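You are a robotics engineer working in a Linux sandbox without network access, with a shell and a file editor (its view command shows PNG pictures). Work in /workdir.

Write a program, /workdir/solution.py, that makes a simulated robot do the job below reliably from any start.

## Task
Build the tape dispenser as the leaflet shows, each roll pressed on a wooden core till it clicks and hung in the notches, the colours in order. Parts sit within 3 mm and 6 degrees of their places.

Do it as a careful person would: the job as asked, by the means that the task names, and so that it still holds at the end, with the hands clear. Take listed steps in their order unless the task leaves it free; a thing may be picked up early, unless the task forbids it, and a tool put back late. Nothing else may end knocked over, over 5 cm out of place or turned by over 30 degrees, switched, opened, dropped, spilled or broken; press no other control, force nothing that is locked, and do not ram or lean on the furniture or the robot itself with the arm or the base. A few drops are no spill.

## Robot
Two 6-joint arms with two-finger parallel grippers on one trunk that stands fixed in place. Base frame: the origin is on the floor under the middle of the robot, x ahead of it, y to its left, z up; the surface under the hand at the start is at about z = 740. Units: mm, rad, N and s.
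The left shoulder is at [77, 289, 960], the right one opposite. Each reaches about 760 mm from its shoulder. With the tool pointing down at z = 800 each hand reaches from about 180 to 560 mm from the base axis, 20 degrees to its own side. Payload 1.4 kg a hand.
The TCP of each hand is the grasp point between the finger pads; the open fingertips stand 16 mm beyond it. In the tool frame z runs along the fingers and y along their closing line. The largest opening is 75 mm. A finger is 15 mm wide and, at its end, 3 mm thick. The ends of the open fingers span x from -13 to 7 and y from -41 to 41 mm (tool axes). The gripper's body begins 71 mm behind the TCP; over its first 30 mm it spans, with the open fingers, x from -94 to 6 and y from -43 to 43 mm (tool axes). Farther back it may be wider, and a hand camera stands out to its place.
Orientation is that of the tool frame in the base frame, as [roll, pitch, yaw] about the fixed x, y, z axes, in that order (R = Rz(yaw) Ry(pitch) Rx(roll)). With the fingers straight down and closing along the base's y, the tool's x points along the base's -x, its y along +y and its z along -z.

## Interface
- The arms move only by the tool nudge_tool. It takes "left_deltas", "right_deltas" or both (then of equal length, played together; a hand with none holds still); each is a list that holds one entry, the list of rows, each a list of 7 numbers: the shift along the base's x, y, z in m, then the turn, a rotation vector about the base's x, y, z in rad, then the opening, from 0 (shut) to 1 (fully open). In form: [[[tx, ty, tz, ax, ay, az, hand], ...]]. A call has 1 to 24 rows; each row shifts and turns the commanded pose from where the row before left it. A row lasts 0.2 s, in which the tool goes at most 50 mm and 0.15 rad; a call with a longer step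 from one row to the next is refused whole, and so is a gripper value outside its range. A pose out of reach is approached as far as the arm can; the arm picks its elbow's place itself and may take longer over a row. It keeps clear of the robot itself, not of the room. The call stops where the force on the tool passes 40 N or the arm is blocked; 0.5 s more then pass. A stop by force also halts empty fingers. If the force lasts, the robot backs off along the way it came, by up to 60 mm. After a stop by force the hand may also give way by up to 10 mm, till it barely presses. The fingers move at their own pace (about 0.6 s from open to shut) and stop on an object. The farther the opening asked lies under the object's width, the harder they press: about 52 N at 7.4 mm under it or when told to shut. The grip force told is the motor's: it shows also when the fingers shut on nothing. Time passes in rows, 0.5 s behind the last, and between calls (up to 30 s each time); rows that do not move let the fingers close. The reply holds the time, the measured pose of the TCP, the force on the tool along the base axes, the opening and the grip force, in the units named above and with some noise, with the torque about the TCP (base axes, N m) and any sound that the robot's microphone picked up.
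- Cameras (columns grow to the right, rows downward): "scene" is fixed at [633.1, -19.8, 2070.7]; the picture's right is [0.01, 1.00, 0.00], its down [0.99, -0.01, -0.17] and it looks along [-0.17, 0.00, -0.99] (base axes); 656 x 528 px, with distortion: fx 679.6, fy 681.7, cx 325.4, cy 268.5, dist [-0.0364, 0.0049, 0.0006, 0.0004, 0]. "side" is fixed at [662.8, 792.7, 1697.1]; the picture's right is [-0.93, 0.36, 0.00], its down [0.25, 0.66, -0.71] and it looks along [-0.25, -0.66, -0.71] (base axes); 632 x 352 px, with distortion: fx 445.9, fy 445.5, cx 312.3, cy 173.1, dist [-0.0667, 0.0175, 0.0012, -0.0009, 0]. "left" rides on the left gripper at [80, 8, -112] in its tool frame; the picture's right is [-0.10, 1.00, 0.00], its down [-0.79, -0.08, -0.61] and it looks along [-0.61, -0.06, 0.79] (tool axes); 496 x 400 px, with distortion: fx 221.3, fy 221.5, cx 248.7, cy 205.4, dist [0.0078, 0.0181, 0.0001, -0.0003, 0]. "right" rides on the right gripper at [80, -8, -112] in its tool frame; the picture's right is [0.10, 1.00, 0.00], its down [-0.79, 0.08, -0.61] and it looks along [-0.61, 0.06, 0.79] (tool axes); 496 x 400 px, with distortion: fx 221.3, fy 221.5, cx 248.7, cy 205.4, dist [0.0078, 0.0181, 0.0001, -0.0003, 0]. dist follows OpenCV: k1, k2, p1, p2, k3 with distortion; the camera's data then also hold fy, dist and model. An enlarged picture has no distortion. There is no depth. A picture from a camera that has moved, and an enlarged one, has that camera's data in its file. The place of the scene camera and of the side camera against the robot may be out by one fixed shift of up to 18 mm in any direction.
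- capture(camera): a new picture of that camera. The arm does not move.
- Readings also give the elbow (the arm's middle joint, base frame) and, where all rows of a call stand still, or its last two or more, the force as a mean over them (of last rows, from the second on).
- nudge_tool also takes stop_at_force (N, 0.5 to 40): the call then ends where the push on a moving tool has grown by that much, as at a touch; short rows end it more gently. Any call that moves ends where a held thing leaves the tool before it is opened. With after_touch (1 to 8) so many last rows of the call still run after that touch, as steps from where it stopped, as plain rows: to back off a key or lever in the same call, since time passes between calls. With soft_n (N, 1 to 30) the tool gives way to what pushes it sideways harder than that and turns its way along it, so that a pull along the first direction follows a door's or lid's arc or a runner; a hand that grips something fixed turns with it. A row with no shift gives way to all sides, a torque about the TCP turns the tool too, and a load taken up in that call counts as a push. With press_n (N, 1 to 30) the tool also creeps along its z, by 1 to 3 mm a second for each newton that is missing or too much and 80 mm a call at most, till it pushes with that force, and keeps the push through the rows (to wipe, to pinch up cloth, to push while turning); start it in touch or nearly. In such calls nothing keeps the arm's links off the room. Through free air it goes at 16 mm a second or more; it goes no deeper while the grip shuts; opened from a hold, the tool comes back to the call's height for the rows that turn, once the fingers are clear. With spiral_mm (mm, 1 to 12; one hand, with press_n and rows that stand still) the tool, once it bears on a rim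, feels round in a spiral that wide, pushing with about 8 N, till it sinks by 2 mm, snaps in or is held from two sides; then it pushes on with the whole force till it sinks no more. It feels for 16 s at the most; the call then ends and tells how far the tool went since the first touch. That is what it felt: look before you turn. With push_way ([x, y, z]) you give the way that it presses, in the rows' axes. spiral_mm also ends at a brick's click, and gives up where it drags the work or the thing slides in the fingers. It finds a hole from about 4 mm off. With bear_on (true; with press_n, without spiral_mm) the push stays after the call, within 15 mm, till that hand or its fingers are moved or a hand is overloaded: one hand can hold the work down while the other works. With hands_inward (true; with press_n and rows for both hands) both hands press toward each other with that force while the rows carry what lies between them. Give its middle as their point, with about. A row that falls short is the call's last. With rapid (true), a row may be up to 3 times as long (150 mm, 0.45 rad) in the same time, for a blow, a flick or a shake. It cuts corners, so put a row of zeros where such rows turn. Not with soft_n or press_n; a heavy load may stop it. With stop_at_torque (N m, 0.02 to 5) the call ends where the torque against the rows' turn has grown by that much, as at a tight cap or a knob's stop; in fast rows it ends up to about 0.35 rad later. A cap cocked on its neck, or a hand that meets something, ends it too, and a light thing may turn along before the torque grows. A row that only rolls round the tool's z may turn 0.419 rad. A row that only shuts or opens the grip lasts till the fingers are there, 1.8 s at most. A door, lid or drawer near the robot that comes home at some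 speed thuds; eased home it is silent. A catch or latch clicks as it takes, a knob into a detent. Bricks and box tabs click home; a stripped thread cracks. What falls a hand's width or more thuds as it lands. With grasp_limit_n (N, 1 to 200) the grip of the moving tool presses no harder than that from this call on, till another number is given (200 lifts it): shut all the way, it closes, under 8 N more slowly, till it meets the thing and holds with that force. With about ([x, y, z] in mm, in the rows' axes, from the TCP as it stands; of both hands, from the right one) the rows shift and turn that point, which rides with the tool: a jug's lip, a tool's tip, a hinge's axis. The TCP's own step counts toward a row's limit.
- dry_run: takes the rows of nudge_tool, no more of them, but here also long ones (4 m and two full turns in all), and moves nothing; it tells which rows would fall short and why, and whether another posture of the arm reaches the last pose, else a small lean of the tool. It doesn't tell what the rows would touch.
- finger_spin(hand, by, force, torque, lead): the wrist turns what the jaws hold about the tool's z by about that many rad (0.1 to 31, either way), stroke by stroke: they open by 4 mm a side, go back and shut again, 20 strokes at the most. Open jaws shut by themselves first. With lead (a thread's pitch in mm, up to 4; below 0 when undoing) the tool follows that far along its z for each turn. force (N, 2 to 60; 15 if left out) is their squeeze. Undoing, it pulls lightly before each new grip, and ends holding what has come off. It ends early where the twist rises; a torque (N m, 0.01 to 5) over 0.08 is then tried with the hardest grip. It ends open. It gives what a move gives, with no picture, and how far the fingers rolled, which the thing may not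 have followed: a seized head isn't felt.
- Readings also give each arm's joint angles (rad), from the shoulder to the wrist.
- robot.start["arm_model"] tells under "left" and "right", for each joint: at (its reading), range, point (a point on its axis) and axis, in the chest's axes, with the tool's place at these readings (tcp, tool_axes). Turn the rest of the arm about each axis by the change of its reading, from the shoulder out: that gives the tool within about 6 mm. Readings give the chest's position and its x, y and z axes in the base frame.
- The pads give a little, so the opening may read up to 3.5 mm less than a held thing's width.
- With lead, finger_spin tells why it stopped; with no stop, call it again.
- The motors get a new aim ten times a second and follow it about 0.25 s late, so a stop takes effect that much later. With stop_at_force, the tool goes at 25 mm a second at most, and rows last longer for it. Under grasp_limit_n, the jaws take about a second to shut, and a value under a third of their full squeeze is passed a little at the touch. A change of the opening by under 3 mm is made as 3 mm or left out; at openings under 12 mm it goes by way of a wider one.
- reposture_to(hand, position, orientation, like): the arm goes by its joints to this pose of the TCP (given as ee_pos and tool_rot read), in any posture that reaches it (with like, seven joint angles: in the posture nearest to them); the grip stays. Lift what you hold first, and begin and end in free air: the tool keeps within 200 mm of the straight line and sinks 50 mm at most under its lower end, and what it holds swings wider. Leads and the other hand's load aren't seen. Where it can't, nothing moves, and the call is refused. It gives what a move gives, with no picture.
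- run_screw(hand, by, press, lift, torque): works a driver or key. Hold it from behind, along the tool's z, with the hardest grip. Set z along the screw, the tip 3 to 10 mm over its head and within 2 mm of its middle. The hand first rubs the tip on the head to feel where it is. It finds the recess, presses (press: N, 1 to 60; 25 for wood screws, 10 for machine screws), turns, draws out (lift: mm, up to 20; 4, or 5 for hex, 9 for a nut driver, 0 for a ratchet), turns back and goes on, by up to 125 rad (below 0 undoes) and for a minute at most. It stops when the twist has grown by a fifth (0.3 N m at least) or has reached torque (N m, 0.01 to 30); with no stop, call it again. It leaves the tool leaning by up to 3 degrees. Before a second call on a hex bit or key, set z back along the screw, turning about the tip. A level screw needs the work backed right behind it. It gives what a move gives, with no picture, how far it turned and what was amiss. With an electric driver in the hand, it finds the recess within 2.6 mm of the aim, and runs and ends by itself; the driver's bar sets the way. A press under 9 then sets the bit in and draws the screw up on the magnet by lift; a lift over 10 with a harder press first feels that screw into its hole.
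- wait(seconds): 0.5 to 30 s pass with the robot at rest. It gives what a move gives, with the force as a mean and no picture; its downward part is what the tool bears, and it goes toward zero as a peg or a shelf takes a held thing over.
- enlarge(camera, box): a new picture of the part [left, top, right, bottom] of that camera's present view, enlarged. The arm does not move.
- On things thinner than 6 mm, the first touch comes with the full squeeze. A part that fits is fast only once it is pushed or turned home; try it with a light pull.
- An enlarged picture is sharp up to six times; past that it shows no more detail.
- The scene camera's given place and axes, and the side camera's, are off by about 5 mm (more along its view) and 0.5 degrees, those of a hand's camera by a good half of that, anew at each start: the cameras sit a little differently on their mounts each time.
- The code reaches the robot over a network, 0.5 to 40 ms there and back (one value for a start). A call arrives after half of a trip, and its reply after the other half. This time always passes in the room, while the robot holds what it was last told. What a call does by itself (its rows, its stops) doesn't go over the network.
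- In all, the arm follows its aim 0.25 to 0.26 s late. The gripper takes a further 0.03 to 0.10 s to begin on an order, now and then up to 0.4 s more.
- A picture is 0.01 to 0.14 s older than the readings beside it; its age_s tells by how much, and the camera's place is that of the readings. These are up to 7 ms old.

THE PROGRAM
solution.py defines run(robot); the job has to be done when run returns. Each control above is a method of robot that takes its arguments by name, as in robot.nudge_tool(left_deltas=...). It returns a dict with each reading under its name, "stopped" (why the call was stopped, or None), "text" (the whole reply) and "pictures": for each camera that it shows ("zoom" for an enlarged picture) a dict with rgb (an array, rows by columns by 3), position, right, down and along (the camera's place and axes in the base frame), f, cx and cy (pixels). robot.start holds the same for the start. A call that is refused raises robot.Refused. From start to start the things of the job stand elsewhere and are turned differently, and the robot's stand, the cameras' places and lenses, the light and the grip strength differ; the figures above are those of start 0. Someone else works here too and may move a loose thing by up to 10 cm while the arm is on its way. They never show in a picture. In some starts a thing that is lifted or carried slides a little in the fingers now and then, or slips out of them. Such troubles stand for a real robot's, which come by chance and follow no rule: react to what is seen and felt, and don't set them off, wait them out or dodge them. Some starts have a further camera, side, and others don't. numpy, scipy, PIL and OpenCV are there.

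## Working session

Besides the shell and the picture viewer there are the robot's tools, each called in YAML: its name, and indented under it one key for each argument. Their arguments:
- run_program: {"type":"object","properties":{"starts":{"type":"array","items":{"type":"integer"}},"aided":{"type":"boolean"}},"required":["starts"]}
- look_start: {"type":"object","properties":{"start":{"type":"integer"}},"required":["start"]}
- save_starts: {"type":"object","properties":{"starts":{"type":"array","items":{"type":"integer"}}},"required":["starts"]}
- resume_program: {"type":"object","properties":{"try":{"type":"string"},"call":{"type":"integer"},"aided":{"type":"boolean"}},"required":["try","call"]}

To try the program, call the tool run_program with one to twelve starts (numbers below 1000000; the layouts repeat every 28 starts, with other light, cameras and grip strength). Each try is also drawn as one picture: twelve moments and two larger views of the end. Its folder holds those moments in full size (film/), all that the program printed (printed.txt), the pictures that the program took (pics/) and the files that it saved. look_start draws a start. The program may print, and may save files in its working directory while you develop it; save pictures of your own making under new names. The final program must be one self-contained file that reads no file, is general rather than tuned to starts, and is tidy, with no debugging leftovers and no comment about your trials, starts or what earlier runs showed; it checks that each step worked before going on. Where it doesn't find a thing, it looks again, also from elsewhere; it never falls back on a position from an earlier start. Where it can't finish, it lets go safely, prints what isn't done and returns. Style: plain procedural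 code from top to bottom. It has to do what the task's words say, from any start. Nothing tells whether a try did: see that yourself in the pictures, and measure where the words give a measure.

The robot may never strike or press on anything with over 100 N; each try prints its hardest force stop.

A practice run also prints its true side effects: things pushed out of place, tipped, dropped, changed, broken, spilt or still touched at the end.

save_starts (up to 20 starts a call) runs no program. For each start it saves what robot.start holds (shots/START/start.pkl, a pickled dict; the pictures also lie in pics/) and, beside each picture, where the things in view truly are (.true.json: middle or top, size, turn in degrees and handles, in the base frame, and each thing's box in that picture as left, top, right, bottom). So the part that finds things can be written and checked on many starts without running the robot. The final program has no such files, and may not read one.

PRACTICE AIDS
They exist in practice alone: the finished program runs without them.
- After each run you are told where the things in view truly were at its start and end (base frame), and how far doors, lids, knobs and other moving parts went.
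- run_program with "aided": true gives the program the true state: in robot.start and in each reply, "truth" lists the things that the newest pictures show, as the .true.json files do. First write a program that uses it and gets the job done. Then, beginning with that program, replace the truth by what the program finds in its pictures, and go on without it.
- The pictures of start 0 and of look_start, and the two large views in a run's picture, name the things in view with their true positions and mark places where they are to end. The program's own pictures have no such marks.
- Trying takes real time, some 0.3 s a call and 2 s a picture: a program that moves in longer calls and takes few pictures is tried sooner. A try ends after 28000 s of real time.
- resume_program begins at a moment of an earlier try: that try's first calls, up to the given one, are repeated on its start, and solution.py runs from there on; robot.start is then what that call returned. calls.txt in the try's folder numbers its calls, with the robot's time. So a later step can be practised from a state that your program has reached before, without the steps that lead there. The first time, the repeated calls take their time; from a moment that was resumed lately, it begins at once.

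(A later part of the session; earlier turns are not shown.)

```bash
cd /workdir; cat src/f_plan.py src/g_hands.py
```

```text
# ---------------------------------------------------------------- choosing hands and grips

HOVER, FINGERTIP = 50.0, 16.0
TILTS = np.radians(np.arange(-40, 61, 10))
SPINS = [flat(0, 0, angle) for angle in np.radians(np.arange(0, 360, 20))]


def new_grip(axes, point, width, cost, spare=14.0, beyond=FINGERTIP):
    """The tool's pose in a part's frame: the point lies that far beyond the TCP, the fingers open by spare."""
    return SimpleNamespace(tool=pose(axes, np.array(point) - beyond * axes[:, 2]), width=width, cost=cost,
                           opening=width + spare, release=width + min(spare, 10))


def cheek_grips():
    """By its faces from above, or, when it lies flat, by its edges."""
    grips = [new_grip(pointing(way * np.pi / 2, tilt), (0, u, v), 10, cost + 0.5 * (tilt - 0.2) ** 2, beyond=0)
             for u, v, cost in ((0, 40, 0), (-25, 32, 0.4), (26, 40, 0.4)) for way in (1, -1) for tilt in TILTS]
    return grips + [new_grip(ry(side * np.pi / 2) @ pointing(way * np.pi / 2, tilt), (side * (6 * abs(tilt) - 3), u, v / 2), v, 3 + tilt ** 2)
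                    for u, v in ((-33, 42), (22, 53)) for side in (1, -1) for way in (1, -1) for tilt in TILTS[1:-2:2]]


def rail_grips():
    """By its top edge between two cheeks, or, when it lies flat, by its edges."""
    grips = [new_grip(pointing(yaw, tilt), (x, 0, v), 3, (x / 60) ** 2 + 0.1 * (v - 12) + tilt ** 2)
             for x in SLOTS[:4] + 14.5 for v in (12, 15) for yaw in (0, np.pi) for tilt in TILTS]
    return grips + [new_grip(rx(side * np.pi / 2) @ pointing(yaw, 0), (x, side * 0.9, 11), 22, 3)
                    for x in SLOTS[:4] + 14.5 for side in (1, -1) for yaw in (0, np.pi)]


def core_grips():
    """By its body, from above the flange, or from any side when it has fallen."""
    grips = [new_grip(pointing(0, tilt), (0, 0, 9.5 + 6 * abs(np.sin(tilt))), 30.6, 0.5 * tilt ** 2, 20) for tilt in TILTS]
    return grips + [new_grip(pointing(0, tilt), (0, 0, 15), 30.6, 2, 20, 9) for tilt in np.radians((-110, -90, -70, 75, 90))]


def rim_grips(low):
    """By the rim of a roll whose lower face lies at low."""
    return [new_grip(pointing(0, tilt), (0, 0, low + 3 + 6 * abs(np.sin(tilt))), 48, tilt ** 2, 18) for tilt in TILTS]


def face_grips(middle, width, clear, cost):
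    """By the two faces of something round, with the fingertips that far from its axis."""
    return [new_grip(rx(side * np.pi / 2) @ pointing(0), (0, -side * clear, middle), width, cost, 16) for side in (1, -1)]


def base_grips():
    """By two ribs, with the fingertips in the slots beside them."""
    return [new_grip(pointing(way * np.pi / 2, tilt), (0, y, 9 + 4 * abs(tilt)), 45.4, (y / 30) ** 2 + tilt ** 2, 8.6)
            for y in (-20, 0, 20) for way in (1, -1) for tilt in TILTS[1:-2]]


def add_grips():
    """Gives each shape its grips and the turns under which it looks the same."""
    over = shift(z=7.5) @ pose(rx(np.pi)) @ shift(z=-7.5)
    for shapes, grips, turns in (([BASE], base_grips(), [np.eye(4)]), ([CHEEK], cheek_grips(), [np.eye(4)]),
                                 ([RAIL], rail_grips(), [np.eye(4)]), ([CORE], core_grips(), SPINS),
                                 (ROLLS.values(), rim_grips(0) + face_grips(7.5, 15, 12, 3), SPINS + [over @ spin for spin in SPINS]),
                                 (SPOOLS.values(), rim_grips(ROLL_SEAT) + face_grips(CORE_MIDDLE, 18, 8.5, 0), SPINS)):
        for shape in shapes:
            shape.grips, shape.turns = grips, turns


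def new_goal(seat, where, entry, cost=0.0):
    """A pose in the frame of a seat; on its way down a part first meets the seat entry above that pose."""
    return SimpleNamespace(seat=seat, pose=where, entry=entry, cost=cost)


def upward(tool):
    """The way up along which the open fingers slide off a part."""
    way = np.array([0, 0, 1.0]) - tool[2, 1] * tool[:3, 1] - 0.01 * tool[:3, 2]
    return way / np.linalg.norm(way)


def strain(arm, links):
    return 8 * max(0.35 - leeway(arm, links), 0) ** 2 + 0.03 * links[5] ** 2


def best_pose(arm, options, opening, things, bound=np.inf):
    """Of (cost, tool pose, tag) the cheapest that the arm reaches with room to spare, as (cost, tag)."""
    reached, best = [], (np.inf, None)
    for cost, tool, tag in options:
        links = links_for(arm, tool, 0.04) if cost < bound and tool[2, 2] < 0.2 else None
        if links is not None:
            reached.append((cost + strain(arm, links), links, tool, tag))
    for cost, links, tool, tag in sorted(reached, key=lambda option: option[0]):
        if cost >= min(bound, best[0]):
            break
        above = links_for(arm, shift(*HOVER * upward(tool)) @ tool, 0.02)
        room = -1 if above is None else clearance(arm, links, opening, things)
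        if room > 0.4 and clearance(arm, above, opening, things) > 2:
            best = min(best, (cost + 0.5 * max(1 - room / 6, 0) ** 2, tag), key=lambda option: option[0])
    return best


def plan_grasp(arm, thing, grip, bound=np.inf):
    """The cost of taking a resting thing with that grip, and the turn of the thing's frame that goes with it."""
    options = [(0, thing.pose @ spin @ grip.tool, spin) for spin in thing.shape.turns]
    return best_pose(arm, options, grip.opening, job.things, bound)


def plan_placing(arm, thing, grip, goals, bound=np.inf):
    """The cost of bringing a thing held with that grip to the best of the goals, and that goal."""
    options = [(goal.cost, goal.seat.pose @ goal.pose @ spin @ grip.tool, new_goal(goal.seat, goal.pose @ spin, goal.entry))
               for goal in goals for spin in thing.shape.turns]
    return best_pose(arm, options, grip.release, others(thing), bound)


def plan_pick(thing, goals):
    """The best (cost, arm, grip, turn) for taking a thing; with goals, such that the same grip brings it there."""
    best = (np.inf, None, None, None)
    for grip, arm in itertools.product(sorted(thing.shape.grips, key=lambda grip: grip.cost), job.arms):
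        cost, spin = plan_grasp(arm, thing, grip, best[0] - grip.cost)
        if spin is not None and goals:
            cost += plan_placing(arm, thing, grip, goals, best[0] - grip.cost - cost)[0]
        if cost + grip.cost < best[0]:
            best = cost + grip.cost, arm, grip, spin
    return best


def hands_apart(first, second):
    """The least gap between two hands on one part, each given as (tool pose, opening), while either draws back."""
    least = np.inf
    for (tool, opening), (other, other_opening) in ((first, second), (second, first)):
        balls = hand_balls(opening)
        solids = hand_solids(other, other_opening) + [new_thing('camera', EYE_MOUNT, other)]
        for back in (0, 15, 35):
            points = apply(tool @ shift(z=-back), balls[:, :3])
            least = min(least, *((distance(solid, points) - balls[:, 3]).min() for solid in solids))
    return least


def second_grips(giver, goals):
    """Grips with which the other hand can take a held thing, the most useful first, each with its turn."""
    thing, taker, found = giver.held, partner(giver), []
    first = (inverse(giver.in_hand), giver.grip.release)
    costs = [[grip.cost + plan_placing(arm, thing, grip, goals)[0] for grip in thing.shape.grips] for arm in (taker, giver)]
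    last = thing.shape.grips[int(np.argmin(costs[1]))]
    for grip, cost in zip(thing.shape.grips, costs[0]):
        if np.isinf(cost) and np.isinf(min(costs[0])) and np.isfinite(min(costs[1])):
            room = max(hands_apart((grip.tool, grip.release), (spin @ last.tool, last.opening)) for spin in thing.shape.turns[::2])
            cost = grip.cost + 10 / room if room > 3 else np.inf
        for spin in thing.shape.turns * bool(np.isfinite(cost)):
            room = hands_apart(first, (spin @ grip.tool, grip.opening))
            if room > 2:
                found.append((cost + 10 / min(room, 15), grip, spin))
    return [option[1:] for option in sorted(found, key=lambda option: option[0])]


def plan_meeting(giver, taker_tool, opening):
    """The best (cost, giver's links, taker's links) for a hand-over low above the mat; taker_tool is in the giver's."""
    taker, rng, reached = partner(giver), np.random.default_rng(0), []
    turns = Rotation.random(5000, random_state=0).as_matrix()
    for axes in turns[(turns[:, 2, 2] < 0.1) & ((turns @ taker_tool[:3, 2])[:, 2] < 0.1)]:
        tool = pose(axes, rng.uniform((200, 20, 90), (560, 150, 200)))
        pair = [links_for(giver, tool, 0.15)]
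        if pair[0] is not None:
            pair += [links_for(taker, tool @ taker_tool, 0.15), links_for(giver, tool @ shift(z=-HOVER), 0.1),
                     links_for(taker, tool @ taker_tool @ shift(z=-HOVER), 0.1)]
        if all(links is not None for links in pair):
            over_base = np.linalg.norm(tool[:2, 3] - job.base.pose[:2, 3]) < 110
            reached.append((strain(giver, pair[0]) + strain(taker, pair[1]) + tool[2, 3] / 200 + over_base, pair))
    things = others(giver.held)
    for cost, pair in sorted(reached, key=lambda option: option[0]):
        if min(clearance(arm, links, FULL_OPENING, things) for arm, links in zip((giver, taker) * 2, pair)) > 25 \
                and clearance(taker, pair[1], opening, arm_solids(giver, pair[0])[3:]) > 15:
            return cost, pair[0], pair[3]
    return np.inf, None, None
# ---------------------------------------------------------------- taking, handing over and setting down

# How far, and by what angles, a pose may be off: the camera's without the grid, a held part's in the tool's axes.
UNGUIDED = np.array([1.5, 1.5, 1.5, 0.006, 0.006, 0.006])
IN_FINGERS = np.array([1.0, 0.15, 1.0, 0.002, 0.012, 0.002])
SLID = np.array([6.0, 0.15, 6.0, 0.002, 0.15, 0.002])


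def look_at(arm, *things, loaded=False):
    return sight(arm, np.concatenate([apply(thing.pose, thing.shape.corners) for thing in things]), loaded)


def play_of(thing):
    """How far a resting thing may be from where it was last seen, along and about its own level axes."""
    if thing is job.jig:
        return ON_TABLE * 0.7
    if thing.on is not None and thing.shape in (CHEEK, RAIL):
        return np.array([1.2, 1.0, 0.2, 0.003, 0.01, 0.012])
    if abs(thing.pose[2, :3]).max() < 0.99:
        return np.array([2.5, 2.5, 0.8, 0.05, 0.05, 0.001])
    return ON_TABLE * (2.5, 2.5, 2, 2, 2, 2.5 if len(thing.shape.turns) == 1 else 0.01)


def track(arm, thing, picture):
    """Fits a resting thing to a picture of the arm's camera; without the grid it also serves as the landmark."""
    frame = flat(*apply(thing.pose, thing.shape.middle)[:2], yaw_of(thing.pose), thing.pose[2, 3])
    shake = UNGUIDED * (not picture.support)
    for scale in (1, 5):
        play = play_of(thing) * (scale, scale, 1, 1, 1, scale)
        found = fit(thing, [picture], np.hypot(play, shake), frame)
        if found.score > 0.45:
            where = frame @ twist(np.eye(4), found.x * play ** 2 / (play ** 2 + shake ** 2)) @ inverse(frame) @ thing.pose
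            picture.pose = where @ inverse(found.pose) @ picture.pose
            take_bearing(arm, picture)
            return move_thing(thing, where)
    thing.lost = True
    raise Trouble(f'the {thing.name} is not where it was')


def pinched(arm):
    """The held thing's pose in the tool's frame, squared up between the fingers."""
    off = arm.in_hand @ arm.grip.tool
    return pose(ry(np.arctan2(off[0, 2], off[2, 2])), off[:3, 3] * (1, 0, 1)) @ inverse(arm.grip.tool)


def check_grip(arm):
    if abs(arm.width - arm.grip.width + 1) > 1.2 + 0.06 * arm.grip.width:
        thing, arm.held, arm.held.lost = arm.held, None, True
        raise Trouble(f'the {thing.name} is not in the {arm.name} hand')


def check_hold(arm, picture, fresh=False):
    """Makes sure that the thing is still in the hand; measures how it sits there if it is fresh or has slid."""
    check_grip(arm)
    arm.held.pose = picture.tool @ pinched(arm)
    kept, slid = (fit(arm.held, [picture], doubt, picture.tool) for doubt in (IN_FINGERS, SLID))
    if slid.score > kept.score + 0.08:
        arm.held.pose = slid.pose
    elif fresh:
        arm.held.pose = kept.pose
    arm.in_hand = inverse(picture.tool) @ arm.held.pose


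def close_on(arm, thing, grip):
    before = tool_now(arm)
    set_opening(arm, 0)
    arm.held, arm.grip, arm.in_hand, thing.on = thing, grip, inverse(before) @ thing.pose, None
    arm.in_hand = pinched(arm)
    check_grip(arm)


def draw_back(arm, way):
    """Moves the tool along a straight line, as far of it as the arm reaches."""
    for share in (1, 0.7, 0.4):
        goal = shift(*share * np.asarray(way)) @ tool_now(arm)
        if links_for(arm, goal, -0.02) is not None:
            return glide(arm, goal, 8, learn=False)


def pick(arm, thing, grip, spin):
    """Takes up a resting thing."""
    def above(height):
        tool = thing.pose @ grip.tool
        return shift(*height * upward(tool)) @ tool

    thing.pose = thing.pose @ spin
    park(partner(arm))
    set_opening(arm, grip.opening)
    travel(arm, links_for(arm, above(HOVER)))
    planned = thing.pose
    track(arm, thing, look_at(arm, thing))
    if np.linalg.norm(gap(thing.pose, planned)[:3]) > 6:
        raise Trouble(f'the {thing.name} has moved')
    glide(arm, above(32))
    track(arm, thing, look_at(arm, thing))
    settle(arm, above(26), (0, 0, FINGERTIP), (2.5, 1.2, 9))
    glide(arm, above(0), 6)
    try:
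        off = gap(inverse(above(0)) @ tool_now(arm), np.eye(4))
        if np.linalg.norm(off[:3]) > 4:
            raise Trouble(f'the fingers do not get round the {thing.name}')
        settle(arm, above(0), (0, 0, FINGERTIP), (1.2, 0.8, 1.2), 2)
        close_on(arm, thing, grip)
    except Trouble:
        set_opening(arm, grip.opening)
        draw_back(arm, HOVER * upward(tool_now(arm)))
        raise
    draw_back(arm, (0, 0, HOVER))
    check_hold(arm, look_at(arm, thing), True)


def hand_over(giver, goals):
    """Passes the held thing to the other hand, in a grip that suits the goals."""
    thing, taker = giver.held, partner(giver)
    for grip, spin in second_grips(giver, goals)[:12]:
        cost, giver_links, taker_links = plan_meeting(giver, giver.in_hand @ spin @ grip.tool, grip.opening)
        if np.isfinite(cost):
            break
    else:
        raise Trouble(f'the {thing.name} cannot be handed over')
    giver.in_hand = giver.in_hand @ spin
    giver.grip = SimpleNamespace(**{**vars(giver.grip), 'tool': inverse(spin) @ giver.grip.tool})
    park(taker)
    travel(giver, giver_links)
    check_hold(giver, sight(giver))
    set_opening(taker, grip.opening)
    travel(taker, taker_links)
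    for back in (28, 14, 0):
        picture = look_at(taker, thing)
        found = fit(thing, [picture], (3, 3, 3, 0.02, 0.02, 0.02), thing.pose @ shift(*thing.shape.middle))
        if found.score < 0.4:
            draw_back(taker, -HOVER * tool_now(taker)[:3, 2])
            raise Trouble(f'the {taker.name} hand does not see the {thing.name}')
        thing.pose = found.pose
        glide(taker, thing.pose @ grip.tool @ shift(z=-back), 6)
    settle(taker, thing.pose @ grip.tool, (0, 0, FINGERTIP), (1.2, 0.8, 1.2), 2)
    try:
        close_on(taker, thing, grip)
    except Trouble:
        thing.lost = False
        set_opening(taker, grip.opening)
        draw_back(taker, -HOVER * tool_now(taker)[:3, 2])
        raise
    giver.held = None
    set_opening(giver, giver.grip.opening)
    draw_back(giver, -HOVER * tool_now(giver)[:3, 2])
    park(giver)
    check_hold(taker, look_at(taker, thing), True)


def holder_of(thing):
    return next((arm for arm in job.arms if arm.held is thing), None)


def fetch(thing, goals):
    """Gets the thing into a hand that can bring it to one of the goals. Returns that arm and that goal."""
    for _ in range(5):
        arm = holder_of(thing)
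        if arm:
            actual = SimpleNamespace(tool=inverse(pinched(arm)), release=arm.grip.release)
            goal = plan_placing(arm, thing, actual, goals)[1]
            if goal:
                return arm, goal
            hand_over(arm, goals)
        else:
            plan = plan_pick(thing, goals)
            plan = plan if plan[1] else plan_pick(thing, [])
            if not plan[1]:
                raise Trouble(f'no hand can take the {thing.name}')
            pick(plan[1], thing, *plan[2:])
    raise Trouble(f'no grip on the {thing.name} will do')


def tool_for(arm, goal, height):
    return shift(z=height) @ goal.seat.pose @ goal.pose @ inverse(arm.in_hand)


def offset(arm, goal):
    """How far the held thing's middle is from the goal, and how it is turned, in the seat's axes."""
    middle = shift(*arm.held.shape.middle)
    return gap(inverse(goal.seat.pose) @ tool_now(arm) @ arm.in_hand @ middle, goal.pose @ middle)


def line_up(arm, goal, tolerance):
    """Brings the held thing just over its seat, within the tolerance along x and y and about z."""
    links = links_for(arm, tool_for(arm, goal, max(HOVER, goal.entry + 20)), -0.02)
    park(partner(arm))
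    travel(arm, links if links is not None else links_for(arm, tool_for(arm, goal, goal.entry + 20), -0.1))
    for height in (12, 6, 2.5, 0, 6, 2.5, 0, 6, 2.5, 0):
        check_grip(arm)
        if height != 2.5:
            picture = look_at(arm, arm.held, goal.seat)
            check_hold(arm, picture)
            track(arm, goal.seat, picture)
        if height:
            glide(arm, tool_for(arm, goal, goal.entry + height))
        elif np.abs(offset(arm, goal)[[0, 1, 5]] / tolerance).max() < 1:
            return


def bear_down(arm, goal, force, height=0.0):
    """Leads the held thing down to a height over its goal and presses on it. Returns how high it then is."""
    path = straight_path(arm, tool_for(arm, goal, height), 2.5)
    tool, joints, axes = arm_chain(arm, path[-1])
    torque = jacobian(joints, axes, apply(tool @ arm.in_hand, arm.held.shape.middle))[2] * -force / 1000
    follow(arm, path + path[-1:] * 6, False, np.outer(np.r_[np.zeros(len(path)), 0.25, 0.5, 0.75, 1, 1, 1], torque))
    return offset(arm, goal)[2]


def seat_in(arm, goal, tolerance, force=3.0):
    """Sets the held thing into its seat; where it catches, it is lifted and tried a little to the side."""
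    for aside in ((0, 0), (0, 0), (1, 0), (-1, 0), (0, 1), (0, -1)):
        trial = new_goal(goal.seat, shift(*np.multiply(aside, tolerance[:2]) * 2) @ goal.pose, goal.entry)
        line_up(arm, trial, tolerance)
        if bear_down(arm, trial, force) < max(2.0, goal.entry / 3):
            return
        draw_back(arm, (0, 0, goal.entry + 15 - offset(arm, goal)[2]))
    raise Trouble(f'the {arm.held.name} does not go into the {goal.seat.name}')


def let_go(arm, seat, where):
    """Releases the held thing, which comes to rest at that pose in the seat's frame, and lifts the hand."""
    thing, arm.held = arm.held, None
    set_opening(arm, arm.grip.release)
    thing.pose, thing.on = seat.pose @ where, seat
    draw_back(arm, HOVER * upward(tool_now(arm)))
```

```bash
cd /workdir; cat src/h_job.py dev/hook.py src/c_sight.py
```

```text
# ---------------------------------------------------------------- the job

def confirm(arm, thing, seat):
    """Looks whether a part that was let go sits where it should."""
    picture = look_at(arm, thing, seat)
    track(arm, seat, picture)
    wanted = thing.pose
    track(arm, thing, picture)
    middle = shift(*thing.shape.middle)
    x = gap(thing.pose @ middle, wanted @ middle)
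    if np.linalg.norm(x[:3]) > 2.8 or np.linalg.norm(x[3:]) > 0.09:
        raise Trouble(f'the {thing.name} does not sit in the {seat.name}')


def fit_cheek(cheek, slot):
    arm, goal = fetch(cheek, [new_goal(job.base, shift(slot, 0, FLOOR), BASE_TOP - FLOOR)])
    seat_in(arm, goal, (0.6, 0.9, 0.012))
    let_go(arm, job.base, goal.pose)
    confirm(arm, cheek, job.base)


def fit_rail():
    arm, goal = fetch(job.rail, [new_goal(job.base, shift(0, RAIL_SLOT, FLOOR + RAIL_SEAT), 42 - RAIL_SEAT)])
    seat_in(arm, goal, (0.6, 0.7, 0.01))
    let_go(arm, job.base, goal.pose)
    confirm(arm, job.rail, job.base)


def hole_of(core):
    """The jig's hole in which a core stands, or None."""
    place = apply(inverse(job.jig.pose), core.pose[:3, 3])
    return next((hole for hole in HOLES if np.linalg.norm(place - (*hole, JIG_TOP - CORE_PIN)) < 3), None)


def roll_goal(hole):
    return new_goal(job.jig, shift(*hole, JIG_TOP - CORE_PIN + ROLL_SEAT), 16.5)


def stand_core(roll):
    """Sees to it that a core stands in the jig, in a hole to which the roll can be brought. Returns that core."""
    standing = [core for core in job.cores if hole_of(core)]
    if standing:
        return min(standing, key=lambda core: plan_pick(roll, [roll_goal(hole_of(core))])[0])
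    goals = [new_goal(job.jig, shift(*hole, JIG_TOP - CORE_PIN), CORE_PIN, min(plan_pick(roll, [roll_goal(hole)])[0], 5))
             for hole in HOLES if min(distance(core, apply(job.jig.pose, ring(22, 22, *hole))).min() for core in job.cores) > 4]
    core = min(job.cores, key=lambda core: plan_pick(core, goals)[0] if not holder_of(core) else 0)
    arm, goal = fetch(core, goals)
    seat_in(arm, goal, (0.6, 0.6, 1))
    let_go(arm, job.jig, goal.pose)
    confirm(arm, core, job.jig)
    return core


def press_roll(roll, colour):
    core = stand_core(roll)
    arm, goal = fetch(roll, [roll_goal(hole_of(core))])
    goal = new_goal(core, inverse(core.pose) @ goal.seat.pose @ goal.pose, goal.entry)
    line_up(arm, goal, (0.6, 0.6, 1))
    for force in (5, 15, 25, 30):
        bear_down(arm, goal, force)
        if 'click' in arm.heard:
            break
    set_opening(arm, 0)
    job.things, job.cores = others(core), [other for other in job.cores if other is not core]
    roll.shape, arm.in_hand = SPOOLS[colour], arm.in_hand @ shift(z=-ROLL_SEAT)
    arm.grip = SimpleNamespace(**{**vars(arm.grip), 'tool': shift(z=ROLL_SEAT) @ arm.grip.tool})
    draw_back(arm, (0, 0, HOVER))
    check_hold(arm, look_at(arm, roll), True)


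def hang_roll(roll, x):
    def hung(height, side, aside=0.0):
        return shift(x, NOTCH, FLOOR + height) @ pose(ry(side * np.pi / 2)) @ shift(z=aside - CORE_MIDDLE)

    arm, goal = fetch(roll, [new_goal(job.base, hung(height, side, 0.65), 76 - height, 0.1 * (height - 46))
                             for height in (46, 48, 50, 52) for side in (1, -1)])
    seat_in(arm, goal, (0.6, 1.2, 0.02), 0)
    let_go(arm, job.base, hung(NOTCH_SEAT, np.sign(goal.pose[0, 2])))
    confirm(arm, roll, job.base)


def persist(step, *arguments):
    """Does a step; after a mishap, what is lost is looked for and the step is begun again."""
    for attempt in range(4):
        try:
            lost = [thing for thing in job.things if thing.lost]
            if lost:
                search(lost, look_from_above())
                for thing in lost:
                    thing.lost = False
            return step(*arguments)
        except Trouble as trouble:
            print('mishap:', trouble)
    raise Trouble('gave up')


def build():
    for cheek, slot in list(zip(job.cheeks, SLOTS))[::-1]:
        persist(fit_cheek, cheek, slot)
    persist(fit_rail)
    for roll, colour, x in zip(job.rolls, TAPES, SLOTS + 14.5):
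        persist(press_roll, roll, colour)
        persist(hang_roll, roll, x)
    for arm in job.arms:
        park(arm)


def run(robot):
    job.robot = robot
    add_grips()
    try:
        find_everything(robot.start)
        build()
    except Trouble as trouble:
        print('not done:', trouble)


# ---- development hooks (never in the final program)
import pickle, time, traceback, copy, functools
np.set_printoptions(precision=2,suppress=True,linewidth=200)
LOG=[]; NP=[0]; NC=[0]; RT=[0.0]; T0=time.time()
_out=open('debug.txt','w'); _print=print
def note(*a): _print(*a,file=_out,flush=True)
def print(*a): note('PRINT',*a); _print('[%d]'%NC[0],*a)
def _small(p): 
    q=copy.copy(p); q.rgb=cv2.imencode('.jpg',np.clip(p.rgb[...,::-1],0,255).astype('u1'),[1,95,cv2.IMWRITE_JPEG_SAMPLING_FACTOR,cv2.IMWRITE_JPEG_SAMPLING_FACTOR_444])[1]
    for k in list(vars(q)):
        if k not in('rgb','f','centre','size','told','pose','support','n'): delattr(q,k)
    return q
def _shape_name(s):
    for k,v in globals().items():
        if v is s: return k
    for k in('ROLLS','SPOOLS'):
        for c,v in globals()[k].items():
            if v is s: return '%s[%r]'%(k,c)
def _x(x): return '[%.1f %.1f %.1f | %.1f %.1f %.1f]'%(*x[:3],*np.degrees(x[3:]))
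TRUTH=[None]; BENCH=[None]
def _mid(t): return apply(t.pose,t.shape.middle)
def _tl(tr): return tr['things'] if isinstance(tr,dict) else tr
def _true(t,tr=None):
    tr=tr or TRUTH[0]
    if not tr or BENCH[0] is None: return None
    key=t.name.replace(' roll',' tape')
    c=[(np.linalg.norm(apply(inverse(BENCH[0]),q['centre'])-_mid(t)),k,q) for k,q in enumerate(_tl(tr)) if key in q['name']]
    return min(c)[2] if c else None
def _err(t,axes=None):
    q=_true(t)
    if not q: return ''
    e=_mid(t)-apply(inverse(BENCH[0]),np.array(q['centre'])+(0,0,.5*(t.name=='cheek')))
    return 'ERR %s tilt %s/%.1f'%(e if axes is None else e@axes,q.get('tilt'),np.degrees(np.arccos(min(abs(t.pose[2,2]),1))))
def _register():
    tr=job.robot.start.get('truth')
    if not tr: return
    r=[q for q in _tl(tr) if q['name']=='notched cheek']; yaw=np.radians(r[0]['yaw'])
    BENCH[0]=flat(0,0,yaw,740); BENCH[0][:2,3]=inverse(job.trunk.pose)[:2,3]+inverse(job.trunk.pose)[:2,:2]@(300,100)-rz(yaw)[:2,:2]@(300,100)
    for k in range(3):
        e=[np.array(q['centre'])-apply(BENCH[0],_mid(t)) for t in job.cheeks+job.rolls+job.cores+[job.base,job.rail] for q in [_true(t,tr)] if q]
        m=np.median(e,axis=0); e=np.array(e); ok=np.linalg.norm((e-m)[:,:2],axis=1)<2
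        BENCH[0][:2,3]+=(e[ok].mean(0) if ok.any() else m)[:2]
    note('registered',np.abs(e[:,:2]).max(0))
class _Robot:
    def __init__(s,r): s.r=r; s.start=r.start; s.Refused=r.Refused
    def __getattr__(s,k):
        def f(**a):
            NC[0]+=1; r=getattr(s.r,k)(**a); RT[0]=r.get('time_s',RT[0])
            if 'left_contact_force' in r: s.last=r
            if k in('capture','enlarge'): TRUTH[0]=r.get('truth')
            return r
        return f
_photograph=photograph
def photograph(camera,box=None):
    p=_photograph(camera,box); NP[0]+=1; p.n=NC[0]
    if camera not in('left','right'): LOG.append(dict(kind='scene',pic=_small(p),cam=camera))
    return p
_sight=sight
def sight(arm,*a,**k):
    before=tool_now(arm); p=_sight(arm,*a,**k); d=gap(tool_now(arm),before)
    note('    sight %d %s n=%d jump'%(p.n,arm.name,p.support),_x(d),'tcp',tool_now(arm)[:3,3].round(1),'w %.1f'%arm.width)
    LOG.append(dict(kind='sight',pic=_small(p),cam=arm.name,eye=arm.eye.copy(),width=arm.width,held=arm.held and arm.held.name,in_hand=arm.in_hand,
       things=[(t.name,_shape_name(t.shape),t.pose.copy()) for t in job.things],fits=[],truth=TRUTH[0],bench=BENCH[0]))
    p.entry=LOG[-1]
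    return p
_fit=fit
def fit(thing,pictures,doubt,frame=None,blockers=None):
    f=_fit(thing,pictures,doubt,frame,blockers)
    if len(pictures)==1 and hasattr(pictures[0],'entry'):
        note('      fit %s %.2f/%d'%(thing.name,f.score,f.seen),_x(f.x),'+-',f.doubt[:3].round(1),_err(new_thing(thing.name,thing.shape,f.pose),pictures[0].tool[:3,:3] if holder_of(thing) else None))
        pictures[0].entry['fits'].append(dict(name=thing.name,shape=_shape_name(thing.shape),first=thing.pose.copy(),pose=f.pose,camera=pictures[0].pose.copy(),doubt=doubt,frame=frame,score=f.score))
    return f
_send=send
def send(arm,aims):
    c=NC[0]; st=_send(arm,aims); r=job.robot.last; aim=joints_for(arm.side,aims[-1])
    txt=[l for l in arm.heard.split('\n') if any(w in l.lower() for w in('sound','click','thud','heard','short','stop','left the','reach'))]
    F=np.array(r[arm.name+'_contact_force'])
    if aim is not None:
        lag=(aim-arm.motors)*1e3
        if VERBOSE or txt or st or np.abs(lag).max()>35: note('      send %d %s lag'%(NC[0],arm.name[0]),lag.round().astype(int),'F',F.round().astype(int),'w %.1f'%arm.width,st or '',' | '.join(txt))
    LOG.append(dict(kind='send',n=NC[0],arm=arm.name,aim=aim,motors=arm.motors.copy(),F=F,M=r[arm.name+'_wrist_torque'],stopped=st,text=arm.heard if txt or st else '',lag=arm.lag.copy()))
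    return st
VERBOSE=False
def _traced(name,depth,after=None):
    g=globals()[name]
    def f(*a,**k):
        note('  '*depth+'%s %s  (call %d, t %.0f, real %.0f)'%(name,' '.join(str(getattr(x,'name',x)) for x in a if hasattr(x,'name') or isinstance(x,(str,float,int))),NC[0],RT[0],time.time()-T0))
        r=g(*a,**k)
        if after: note('  '*depth+' ->',after(r,*a))
        return r
    globals()[name]=f
for _n in('fit_cheek','fit_rail','press_roll','hang_roll','stand_core','search','move_base'):
    if _n in globals(): _traced(_n,0)
_traced('find_everything',0,lambda r,s:_register())
_ch=check_hold
def check_hold(arm,p,*a):
    _ch(arm,p,*a); note('      hold',_x(gap(arm.in_hand@arm.grip.tool,np.eye(4))),_err(arm.held,p.tool[:3,:3]))
_traced('pick',1,lambda r,arm,th,grip,spin:'tilt %d w %.1f in-hand %s'%(np.degrees(np.arccos(-tool_now(arm)[2,2])),arm.width,_x(gap(arm.in_hand@grip.tool,np.eye(4)))))
_traced('hand_over',1,lambda r,g,goals:'w %.1f in-hand %s'%(partner(g).width,_x(gap(partner(g).in_hand@partner(g).grip.tool,np.eye(4)))))
_traced('line_up',1,lambda r,arm,goal,tol:_x(offset(arm,goal)))
_traced('bear_down',1,lambda r,arm,goal,*a:_x(offset(arm,goal))+' F %s'%np.round(job.robot.last[arm.name+'_contact_force']))
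_traced('let_go',1); _traced('confirm',1)
def dump(): pickle.dump(LOG,open('log.pkl','wb'))
_run=run
def run(robot):
    try: _run(_Robot(robot))
    except Exception: print(traceback.format_exc()[-700:]); note(traceback.format_exc())
    note('END call %d t %.0f real %.0f cpu %.0f'%(NC[0],RT[0],time.time()-T0,time.process_time())); dump()
# ---------------------------------------------------------------- finding parts in pictures

# Each colour as log(red / green) and log(blue / green), with how far each may stray.
COLOURS = {'mat': (-0.45, -0.08, 0.2, 0.12), 'wood': (0.13, -0.22, 0.08, 0.13), 'timber': (0.25, -0.4, 0.2, 0.3),
           'core': (0.3, -0.43, 0.09, 0.13), 'red': (0.85, -0.03, 0.25, 0.15), 'yellow': (0.12, -0.75, 0.1, 0.22),
           'green': (-0.42, -0.31, 0.15, 0.08), 'blue': (-0.37, 0.46, 0.22, 0.2)}
ON_TABLE = np.array([1, 1, 0.05, 0.0005, 0.0005, 0.01])


def others(*left_out):
    return [thing for thing in job.things if not any(thing is out for out in left_out)]


def in_view(picture, points, blockers):
    """Which of the points the picture shows."""
    eye = picture.pose[:3, 3]
    shown = in_frame(picture, project(picture, points), 4) & ((points - eye) @ picture.pose[:3, 2] > 20)
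    for thing in blockers + picture.hand:
        ways, centre = points[shown] - eye, apply(thing.pose, thing.shape.middle) - eye
        near = np.linalg.norm(np.cross(ways, centre), axis=1) < thing.shape.radius * np.linalg.norm(ways, axis=1)
        index = np.nonzero(shown)[0][near]
        if len(index):
            shown[index] = ~hides(thing, points[index], eye)
    return shown


def edge_samples(picture, shape, where, blockers):
    """The visible samples of a shape's edges: places, pixels, inward normals in the picture, tones, weights."""
    view = apply(inverse(where), picture.pose[:3, 3]) - shape.edges[:, :3]
    view /= np.linalg.norm(view, axis=1, keepdims=True)
    first, second = shape.edges[:, 9:12], shape.edges[:, 12:15]
    facing = (first * view).sum(1) * (second * view).sum(1) < 0.02 * np.minimum((first * second).sum(1), 0)
    rows, view = shape.edges[facing], view[facing]
    shown = in_view(picture, apply(where, rows[:, :3]), blockers + [new_thing('', shape, where)])
    rows, view = rows[shown], view[shown]
    points = apply(where, rows[:, :3])
    pixels = project(picture, points)
    along, inward = (project(picture, points + 0.01 * rows[:, k:k + 3] @ where[:3, :3].T) - pixels for k in (3, 6))
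    normals = along[:, ::-1] * (-1, 1) / (np.linalg.norm(along, axis=1, keepdims=True) + 1e-9)
    normals *= np.sign((normals * inward).sum(1, keepdims=True))
    return SimpleNamespace(points=points, pixels=pixels, normals=normals, tones=rows[:, 15:],
                           weights=np.linalg.norm(np.cross(rows[:, 3:6], view), axis=1),
                           scale=picture.f / ((points - picture.pose[:3, 3]) @ picture.pose[:3, 2]))


def edge_responses(picture, samples, reach):
    """How strongly the picture changes in the expected way, at each pixel's step along the samples' normals."""
    steps = np.arange(-reach - 1, reach + 2)
    places = samples.pixels[:, None] + steps[:, None] * samples.normals[:, None]
    beside = 1.3 * samples.normals[:, None, ::-1] * (-1, 1)
    profile = sum(sample(picture.rgb, places + k * beside) for k in (-1, 0, 1)) / 3
    change = (profile[:, 2:] - profile[:, :-2]) / 2 / (gaussian_filter1d(profile, 4, axis=1)[:, 1:-1] + 12)
    response = np.where(samples.tones.any(1)[:, None], (change * samples.tones[:, None]).sum(2),
                        0.5 * np.linalg.norm(change, axis=2))
    return gaussian_filter1d(response, 0.6, axis=1)


def saturate(response):
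    return np.maximum(response, 0) / (np.abs(response) + 0.03)


def evidence(shape, where, pictures, slack=0.6, blockers=()):
    """The strength of the edges found within slack (mm) of the shape's, and the most that it could be."""
    found = expected = 0.0
    for picture in pictures:
        samples = edge_samples(picture, shape, where, list(blockers))
        if len(samples.points):
            near = np.abs(np.arange(-12, 13)) <= np.maximum(slack * samples.scale, 1)[:, None]
            weights = samples.weights * np.minimum(samples.scale, 1.5) ** 2
            found += weights @ (saturate(edge_responses(picture, samples, 12)) * near).max(1)
            expected += weights.sum()
    return found, expected


def fit(thing, pictures, doubt, frame=None, blockers=None):
    """Moves a thing till its edges lie on the pictures'. doubt is how far it may shift and turn in that frame."""
    first, blockers = thing.pose, others(thing) if blockers is None else blockers
    frame = first if frame is None else frame
    x, rng, doubt = np.zeros(6), np.random.default_rng(0), np.asarray(doubt, float)

    def moved(x):
        return frame @ twist(np.eye(4), x) @ inverse(frame) @ first

    def measure(scatter):
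        for picture in pictures:
            samples = edge_samples(picture, thing.shape, moved(x), blockers)
            if len(samples.points) > 3:
                J = np.stack([((project(picture, apply(moved(x + 1e-3 * step) @ inverse(moved(x)), samples.points))
                                - samples.pixels) * samples.normals).sum(1) * 1e3 for step in np.eye(6)], axis=1)
                spread = np.median(np.linalg.norm(J * scatter, axis=1))
                yield samples, J, spread, edge_responses(picture, samples, int(min(3 * spread + 4, 70)))

    width = np.linalg.norm(doubt * np.r_[1, 1, 1, np.full(3, thing.shape.radius / 2)])
    for share in (1, 0.4, 0.16, 0.06):
        if share * width > 0.7:
            tries = np.r_[np.zeros((1, 6)), rng.normal(size=(1200, 6)) * doubt * share]
            score, total = np.zeros(len(tries)), 1.0
            for samples, J, spread, response in measure(doubt * share):
                table = maximum_filter1d(saturate(response), 1 + 2 * int(0.15 * spread + 0.7), axis=1)
                table = gaussian_filter1d(table, 0.1 * spread + 0.5, axis=1)
                steps = np.clip(np.rint(tries @ J.T) + table.shape[1] // 2, 0, table.shape[1] - 1).astype(int)
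                weights = samples.weights * np.minimum(samples.scale, 1.5) ** 2
                score, total = score + table[np.arange(len(J)), steps] @ weights, total + weights.sum()
            x = x + tries[np.argmax(score / total - 0.006 * (((x + tries) / doubt) ** 2).sum(1))]
    for window in (2.5, 1.5, 1.0):
        H, pull = np.diag(doubt ** -2.0), -x / doubt ** 2
        for samples, J, _, response in measure(np.zeros(6)):
            steps, rows = np.arange(-3, 4), np.arange(len(J))
            peaks = (response[:, 1:-1] >= response[:, :-2]) & (response[:, 1:-1] >= response[:, 2:])
            merit = saturate(response[:, 1:-1]) ** 2 * peaks / (1 + (steps / window) ** 2)
            before, top, after = (response[rows, merit.argmax(1) + k] for k in range(3))
            error = steps[merit.argmax(1)] + (after - before) / np.maximum(2 * (2 * top - before - after), 1e-6)
            weight = 0.25 * samples.weights * (merit.max(1) > 0) * saturate(top) ** 2
            weight /= (1 + (error / window) ** 2) ** 2 * (0.4 ** 2 + (0.25 * samples.scale) ** 2)
            H, pull = H + J.T * weight @ J, pull + J.T @ (weight * error)
        x = x + np.linalg.solve(H, pull)
    found, expected = evidence(thing.shape, moved(x), pictures, blockers=blockers)
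    return SimpleNamespace(pose=moved(x), score=found / (expected + 10), seen=expected, x=x,
                           doubt=np.sqrt(np.diag(np.linalg.inv(H))))


def colour_match(picture, pixels, colour):
    """How well the picture has that colour at these pixels, from 0 to 1."""
    if picture.chroma is None:
        light = np.log(cv2.GaussianBlur(picture.rgb, (0, 0), 1) + 4)
        picture.chroma = light[..., ::2] - light[..., 1:2]
        on_mat = picture.chroma[mat_mask(picture) > 0]
        if len(on_mat) > 5000:
            picture.chroma -= np.clip(np.median(on_mat, axis=0) - COLOURS['mat'][:2], -0.1, 0.1)
    return np.exp(-0.5 * (((sample(picture.chroma, pixels) - COLOURS[colour][:2]) / COLOURS[colour][2:]) ** 2).sum(-1))


def candidates(shape, pictures, yaws, count, blockers, low=AREA_LOW, high=AREA_HIGH):
    """The level poses at which the pictures show the shape's colours best."""
    level, step = next(iter(shape.spots.values()))[0, 2], 3.0
    points = plane_points(low, high, step, level)
    maps, total = dict.fromkeys(shape.spots, 0.0), 0.15
    tall = [thing for thing in blockers if thing.shape.radius > 45 and apply(thing.pose, thing.shape.corners)[:, 2].max() > 25]
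    for picture in pictures:
        pixels = project(picture, points)
        shown = in_view(picture, points.reshape(-1, 3), tall).reshape(points.shape[:2])
        sharpness = picture.f * picture.pose[2, 3] / ((points - picture.pose[:3, 3]) ** 2).sum(2)
        weight = shown * np.minimum(sharpness, 1) ** 2 * (sample(picture.rgb, pixels).max(2) > 30)
        total = total + weight
        for colour in maps:
            maps[colour] = maps[colour] + weight * colour_match(picture, pixels, colour)
    half, scores = int(shape.radius / step) + 8, []
    for yaw in yaws:
        scores.append(0)
        for colour, spots in shape.spots.items():
            kernel = np.zeros((2 * half + 1, 2 * half + 1), np.float32)
            np.add.at(kernel, tuple(np.rint((spots @ rz(yaw).T)[:, 1::-1].T / step).astype(int) + half), 1 / len(spots))
            scores[-1] += cv2.filter2D((maps[colour] / total).astype(np.float32), -1, kernel,
                                       borderType=cv2.BORDER_CONSTANT) / len(maps)
    best, turned, found = np.max(scores, axis=0), np.argmax(scores, axis=0), []
    while len(found) < count and best.max() > 0.15:
        at = np.unravel_index(np.argmax(best), best.shape)
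        found.append((flat(*points[at][:2], yaws[turned[at]]), best[at]))
        best[np.linalg.norm(points - points[at], axis=2) < 24] = 0
    return found
```

```bash
cd /workdir; cat src/e_find.py; cat tmp/ed.py; cat tmp/t_plan.py; cat tmp/show.py
```

```text
# ---------------------------------------------------------------- where everything is

def level(where, z=0.0):
    return flat(*where[:2, 3], yaw_of(where), z)


def move_thing(thing, where):
    """Gives a thing a new pose; what stands in it goes along."""
    for other in job.things:
        if other.on is thing:
            other.pose = where @ inverse(thing.pose) @ other.pose
    thing.pose = where


def add_thing(name, shape, where, on=None):
    job.things.append(new_thing(name, shape, where, on))
    return job.things[-1]


def add_room(bench):
    """The robot's trunk, the bench beside the work area, and the strip in which the leaflet stands."""
    job.things = []
    job.trunk = add_thing('trunk', TRUNK, inverse(bench))
    slope = np.array([(x, y, z) for x in (0, 1500) for y, z in ((-15, 0), (130, 263), (190, 0))], float)
    add_thing('next bench', make_shape([block((0, 500), (-315, 190), (0, 70)), slope]), shift(MAT_HIGH[0] + 40, MAT_HIGH[1]))
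    return add_thing('leaflet', make_shape([slope]), shift(-200, MAT_HIGH[1]))


def look_from_above():
    """Enlarged pictures by the scene camera, with both arms out of its way."""
    for arm in job.arms:
        park(arm)
    tiles = scene_tiles()
    for tile in tiles:
        tile.hand = [solid for arm in job.arms for solid in arm_solids(arm)]
    return tiles


def find_leaflet(leaflet, tiles):
    """The leaflet stands along the mat's far edge, with a wall behind it."""
    guesses = [flat(x, MAT_HIGH[1] - y, yaw) for x in range(150, 510, 10) for y in (0, 10) for yaw in (-0.025, 0.025)]
    leaflet.shape, leaflet.pose = LEAFLET, max(guesses, key=lambda guess: evidence(LEAFLET, guess, tiles, 6)[0])
    leaflet.pose = fit(leaflet, tiles, (6, 6, 0.3, 0.01, 0.001, 0.02)).pose
    add_thing('wall', make_shape([block((-500, 1500), (190, 300), (0, 800))]), shift(y=leaflet.pose[1, 3]))


def find_fixture(name, shape, pictures):
    """A thing that is screwed down square on the mat."""
    fits = [fit(new_thing(name, shape, guess), pictures, ON_TABLE * (8, 8, 1, 1, 1, 1))
            for guess, _ in candidates(shape, pictures, [0.0], 3, job.things, MAT_LOW, MAT_HIGH)]
    fits = [found for found in fits if is_free(shape, found.pose) and found.score > 0.4]
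    if not fits:
        raise Trouble(f'the {name} is not to be found')
    return add_thing(name, shape, level(max(fits, key=lambda found: found.score).pose))


def is_free(shape, where, slack=3.0):
    """Whether a shape can stand there without cutting into what is known."""
    inner = apply(where, shape.skin)
    inner = np.r_[inner, apply(where, shape.middle)[None]]
    return room_for(inner, np.zeros(len(inner)), [thing for thing in job.things if thing.shape is not JIG]) > -slack


def resting_poses(shape, spot):
    """The ways in which a shape may lie at a level pose, each with how far a fit may move it from there."""
    if shape is not CORE:
        return [(spot, ON_TABLE * 5)]
    for hole in apply(job.jig.pose, [(*hole, JIG_TOP - CORE_PIN) for hole in HOLES]):
        if np.linalg.norm(hole[:2] - spot[:2, 3]) < 14:
            return [(shift(*hole), ON_TABLE * 1.5)]
    leaning = [(spot @ pose(rz(way) @ rx(0.48), (0, 0, 16)) @ shift(z=-CORE_MIDDLE), (4, 4, 1, 0.15, 0.15, 0.001))
               for way in np.arange(8) * np.pi / 4]
    return [(spot, ON_TABLE * 4)] + leaning


def fit_resting(thing, spot, pictures):
    """The best fit of a thing that lies loose near a level pose."""
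    fits = []
    for guess, doubt in resting_poses(thing.shape, spot):
        centre = apply(guess, thing.shape.middle)
        fits.append(fit(new_thing(thing.name, thing.shape, guess), pictures, doubt, shift(*centre), others(thing)))
        fits[-1].score -= 0.06 * (guess[2, 2] < 0.99)
        if fits[-1].score > 0.85:
            break
    return max(fits, key=lambda found: found.score)


def find_loose(things, pictures):
    """Looks for things of one shape in the pictures, and enters those that it finds. Returns the others."""
    shape, missing, fits = things[0].shape, list(things), []
    job.things = others(*things)
    yaws = np.radians(np.arange(0, 360, 5)) if shape is BASE else [0.0]
    for spot, match in candidates(shape, pictures, yaws, 2 * len(things) + 2, job.things):
        if is_free(shape, spot, 10):
            fits.append(fit_resting(things[0], spot, pictures))
            fits[-1].merit = fits[-1].score + 0.3 * match
    for found in sorted(fits, key=lambda found: -found.merit):
        if missing and found.score > 0.58 and found.merit > 0.7 and is_free(shape, found.pose):
            move_thing(missing[0], found.pose)
            job.things.append(missing.pop(0))
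    return missing


def shown_well(picture, spots):
    sharpness = picture.f / np.linalg.norm(spots - picture.pose[:3, 3], axis=1)
    return in_view(picture, spots, job.things) & (sharpness > 0.6) & (sample(picture.rgb, project(picture, spots)).max(1) > 30)


def viewpoint(spots, rng):
    """The free arm, and the angles of its links, with which a hand's camera takes in most of the spots."""
    best = (0, None, None)
    for arm in [arm for arm in job.arms if not arm.held] * 150:
        spot = spots[rng.integers(len(spots))]
        outward = np.arctan2(*(spot - arm.shoulder[:3, 3])[1::-1])
        place = spot + rz(outward) @ rng.uniform((-170, -60, 90), (40, 60, 170))
        tool = pose(pointing(outward + rng.uniform(-1, 1), rng.uniform(-0.5, 0.5)), place)
        links = links_for(arm, tool, 0.08)
        if links is not None:
            arm.lens.pose, arm.lens.hand = tool @ arm.eye, hand_solids(tool, FULL_OPENING)
            near = spots[np.linalg.norm(spots - arm.lens.pose[:3, 3], axis=1) < 340]
            count = in_view(arm.lens, near, job.things).sum()
            if count > best[0] and clearance(arm, links, FULL_OPENING, job.things) > 35:
                best = count, arm, links
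    return best[1:]


def search(things, pictures):
    """Finds loose things in the pictures; for those not found the hands look where the pictures show least."""
    rng, missing, pictures = np.random.default_rng(len(pictures) + job.searches), things, list(pictures)
    job.things, job.searches = others(*things), job.searches + 1
    spots = plane_points(AREA_LOW + 30, AREA_HIGH - 20, 20, 5).reshape(-1, 3)
    spots = spots[np.min([distance(thing, spots) for thing in job.things], axis=0) > 12]
    looks = sum(shown_well(picture, spots) * 1.0 for picture in pictures)
    for _ in range(10):
        shapes = {id(thing.shape): thing.shape for thing in missing}.values()
        missing = [lost for shape in shapes
                   for lost in find_loose([thing for thing in missing if thing.shape is shape], pictures)]
        if not missing:
            return
        for _ in range(2):
            dark = looks <= np.percentile(looks, 12)
            arm, links = viewpoint(spots[dark], rng)
            if arm:
                park(partner(arm))
                set_opening(arm, FULL_OPENING)
                travel(arm, links)
                pictures.append(sight(arm))
                looks = looks + shown_well(pictures[-1], spots)
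            looks = looks + 0.3 * dark
    raise Trouble('not found: ' + ', '.join(thing.name for thing in missing))


def find_everything(start):
    """Sets up the frame of the mat, calibrates the arms, and finds the fixtures and the parts."""
    job.scene, job.things, job.searches = prepare(start['pictures']['scene']), [], 0
    find_mat(job.scene)
    bench = bench_frame(job.scene)
    job.arms = [new_arm(name, start, bench) for name in ('left', 'right')]
    add_room(bench)
    for arm in job.arms:
        park(arm)
    job.scene = photograph('scene')
    find_mat(job.scene)
    tiles = scene_tiles()
    refine_scene(tiles)
    bench = bench_frame(job.scene)
    for arm in job.arms:
        arm.shoulder = arm.first_shoulder = inverse(bench) @ shift(60, 300 * arm.side, 960)
    find_leaflet(add_room(bench), tiles)
    job.jig = find_fixture('jig', JIG, tiles)
    rack, holder = find_fixture('rack', FULL_RACK, tiles), find_fixture('holder', FULL_HOLDER, tiles)
    rack.shape, holder.shape = RACK, HOLDER
    job.cheeks = [add_thing('cheek', CHEEK, rack.pose @ shift(x, 0, FLOOR), rack) for x in RACK_SLOTS]
    job.rail = add_thing('rail', RAIL, holder.pose @ shift(z=FLOOR), holder)
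    job.base = new_thing('base', BASE, np.eye(4))
    job.rolls = [new_thing(f'{colour} roll', ROLLS[colour], np.eye(4)) for colour in TAPES]
    job.cores = [new_thing('core', CORE, np.eye(4)) for _ in TAPES]
    missing, pictures = find_loose([job.base], tiles), list(tiles)
    for arm in job.arms:
        park(partner(arm))
        pictures += survey(arm)
    left, right = (arm.shoulder[:3, 3] for arm in job.arms)
    job.trunk.pose = flat(*(left + right)[:2] / 2, np.arctan2(*(left - right)[1::-1]) - np.pi / 2, -TABLE_HEIGHT) @ shift(-60)
    search(missing + job.rolls + job.cores, pictures)
def edit(p,*pairs):
    p=p if '/' in p else 'src/'+p
    s=open('/workdir/'+p).read()
    for a,b in pairs:
        assert s.count(a)==1,(p,a,s.count(a))
        s=s.replace(a,b)
    open('/workdir/'+p,'w').write(s)
def redo(p,name,new):
    """replace a whole top-level def"""
    import re
    p=p if '/' in p else 'src/'+p
    s=open('/workdir/'+p).read()
    m=re.search(r'^def %s\(.*?(?=^\S|\Z)'%name,s,re.S|re.M); assert m,name
    s=s[:m.start()]+(new.strip('\n')+'\n\n\n' if new.strip() else '')+s[m.end():]
    open('/workdir/'+p,'w').write(s)
exec(open('/workdir/tmp/lib.py').read())
def world(s):
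    st=load_start(s); B=bench_truth(s); I=inverse(B)
    job.arms=[new_arm(n,st,B) for n in('left','right')]
    for a in job.arms: a.motors=np.array([-1.0,-0.3,1.6,1.45,np.pi/2,0.0])
    lf=add_room(B); lf.shape=LEAFLET; lf.pose=flat(300,258)
    add_thing('wall', make_shape([block((-500, 1500), (190, 300), (0, 800))]), shift(y=258))
    job.jig=add_thing('jig',JIG,flat(494.4,180)); rack=add_thing('rack',RACK,flat(109.7,180.2)); h=add_thing('holder',HOLDER,flat(125,70))
    job.cheeks=[add_thing('cheek', CHEEK, rack.pose @ shift(x, 0, FLOOR), rack) for x in RACK_SLOTS]
    job.rail=add_thing('rail',RAIL,h.pose@shift(z=FLOOR),h); job.cores=[]; R={}
    for t in truths(s):
        c=apply(I,t['centre']); n=t['name']
        if 'base' in n: job.base=add_thing('base',BASE,flat(c[0],c[1],np.radians(t['yaw'])-yaw_of(B)))
        if 'core' in n:
            T=shift(*c)
            if t['tilt']:
                d=c[:2]-(494.4,180); k=np.argmax(np.abs(d)); w=np.zeros(3); w[k]=np.sign(d[k]); T=pose(turn(np.cross((0,0,1),w)*np.radians(t['tilt'])),c)
            job.cores.append(add_thing('core',CORE,T@shift(z=-14)))
        if 'roll' in n: R[n.split()[0]]=add_thing(n,ROLLS[n.split()[0]],flat(*c[:2]))
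        if n=='leaflet': lf.pose=flat(c[0],c[1]-96)
    job.rolls=[R[c] for c in TAPES]; add_grips()
def tell(p):
    return '--' if p[1] is None else '%s%d/%.1f'%(p[1].name[0].upper(),np.degrees(np.arccos(-p[2].tool[2,2])),p[0])
if __name__=='__main__':
  for s in [int(a) for a in sys.argv[1:]] or range(28):
    t0=time.time(); world(s); o=['%2d y%4d'%(s,np.degrees(yaw_of(job.base.pose)))]
    for c,x in list(zip(job.cheeks,SLOTS))[::-1]:
        g=[new_goal(job.base,shift(x,0,FLOOR),10)]; o.append(tell(plan_pick(c,g))); c.pose=job.base.pose@g[0].pose
    g=[new_goal(job.base,shift(0,RAIL_SLOT,FLOOR+RAIL_SEAT),15)]; o.append('rail '+tell(plan_pick(job.rail,g))); job.rail.pose=job.base.pose@g[0].pose
    o.append('cores')
    for c in job.cores:
        if c.pose[2,3]<6: o.append(tell(plan_pick(c,[new_goal(job.jig,shift(*h,7),5) for h in HOLES])))
    o.append('rolls')
    for c in job.rolls: o.append(tell(plan_pick(c,[new_goal(job.jig,shift(*h,13.5),16) for h in HOLES])))
    o.append('hang'); sp=new_thing('sp',SPOOLS['red'],np.eye(4))
    for x in(-43.5,43.5):
        g=[new_goal(job.base,shift(x,NOTCH,FLOOR+v)@pose(ry(sd*np.pi/2))@shift(z=-14),30,.1*(v-46)) for v in(46,49,52) for sd in(1,-1)]
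        o.append('/'.join('%.1f'%min(plan_placing(a,sp,gr,g)[0] for gr in sp.shape.grips) for a in job.arms))
    print(' '.join(o),'%.0fs'%(time.time()-t0))
exec(open('/workdir/tmp/lib.py').read())
a=sys.argv[1:]; o=dict(x.split('=') for x in a if '=' in x); a=[x for x in a if '=' not in x]
show(a[0],a[1],[int(x) for x in a[2:]],int(o.get('cols',3)),int(o.get('w',520)),crop=o.get('crop'),k=int(o.get('k',2)))
```

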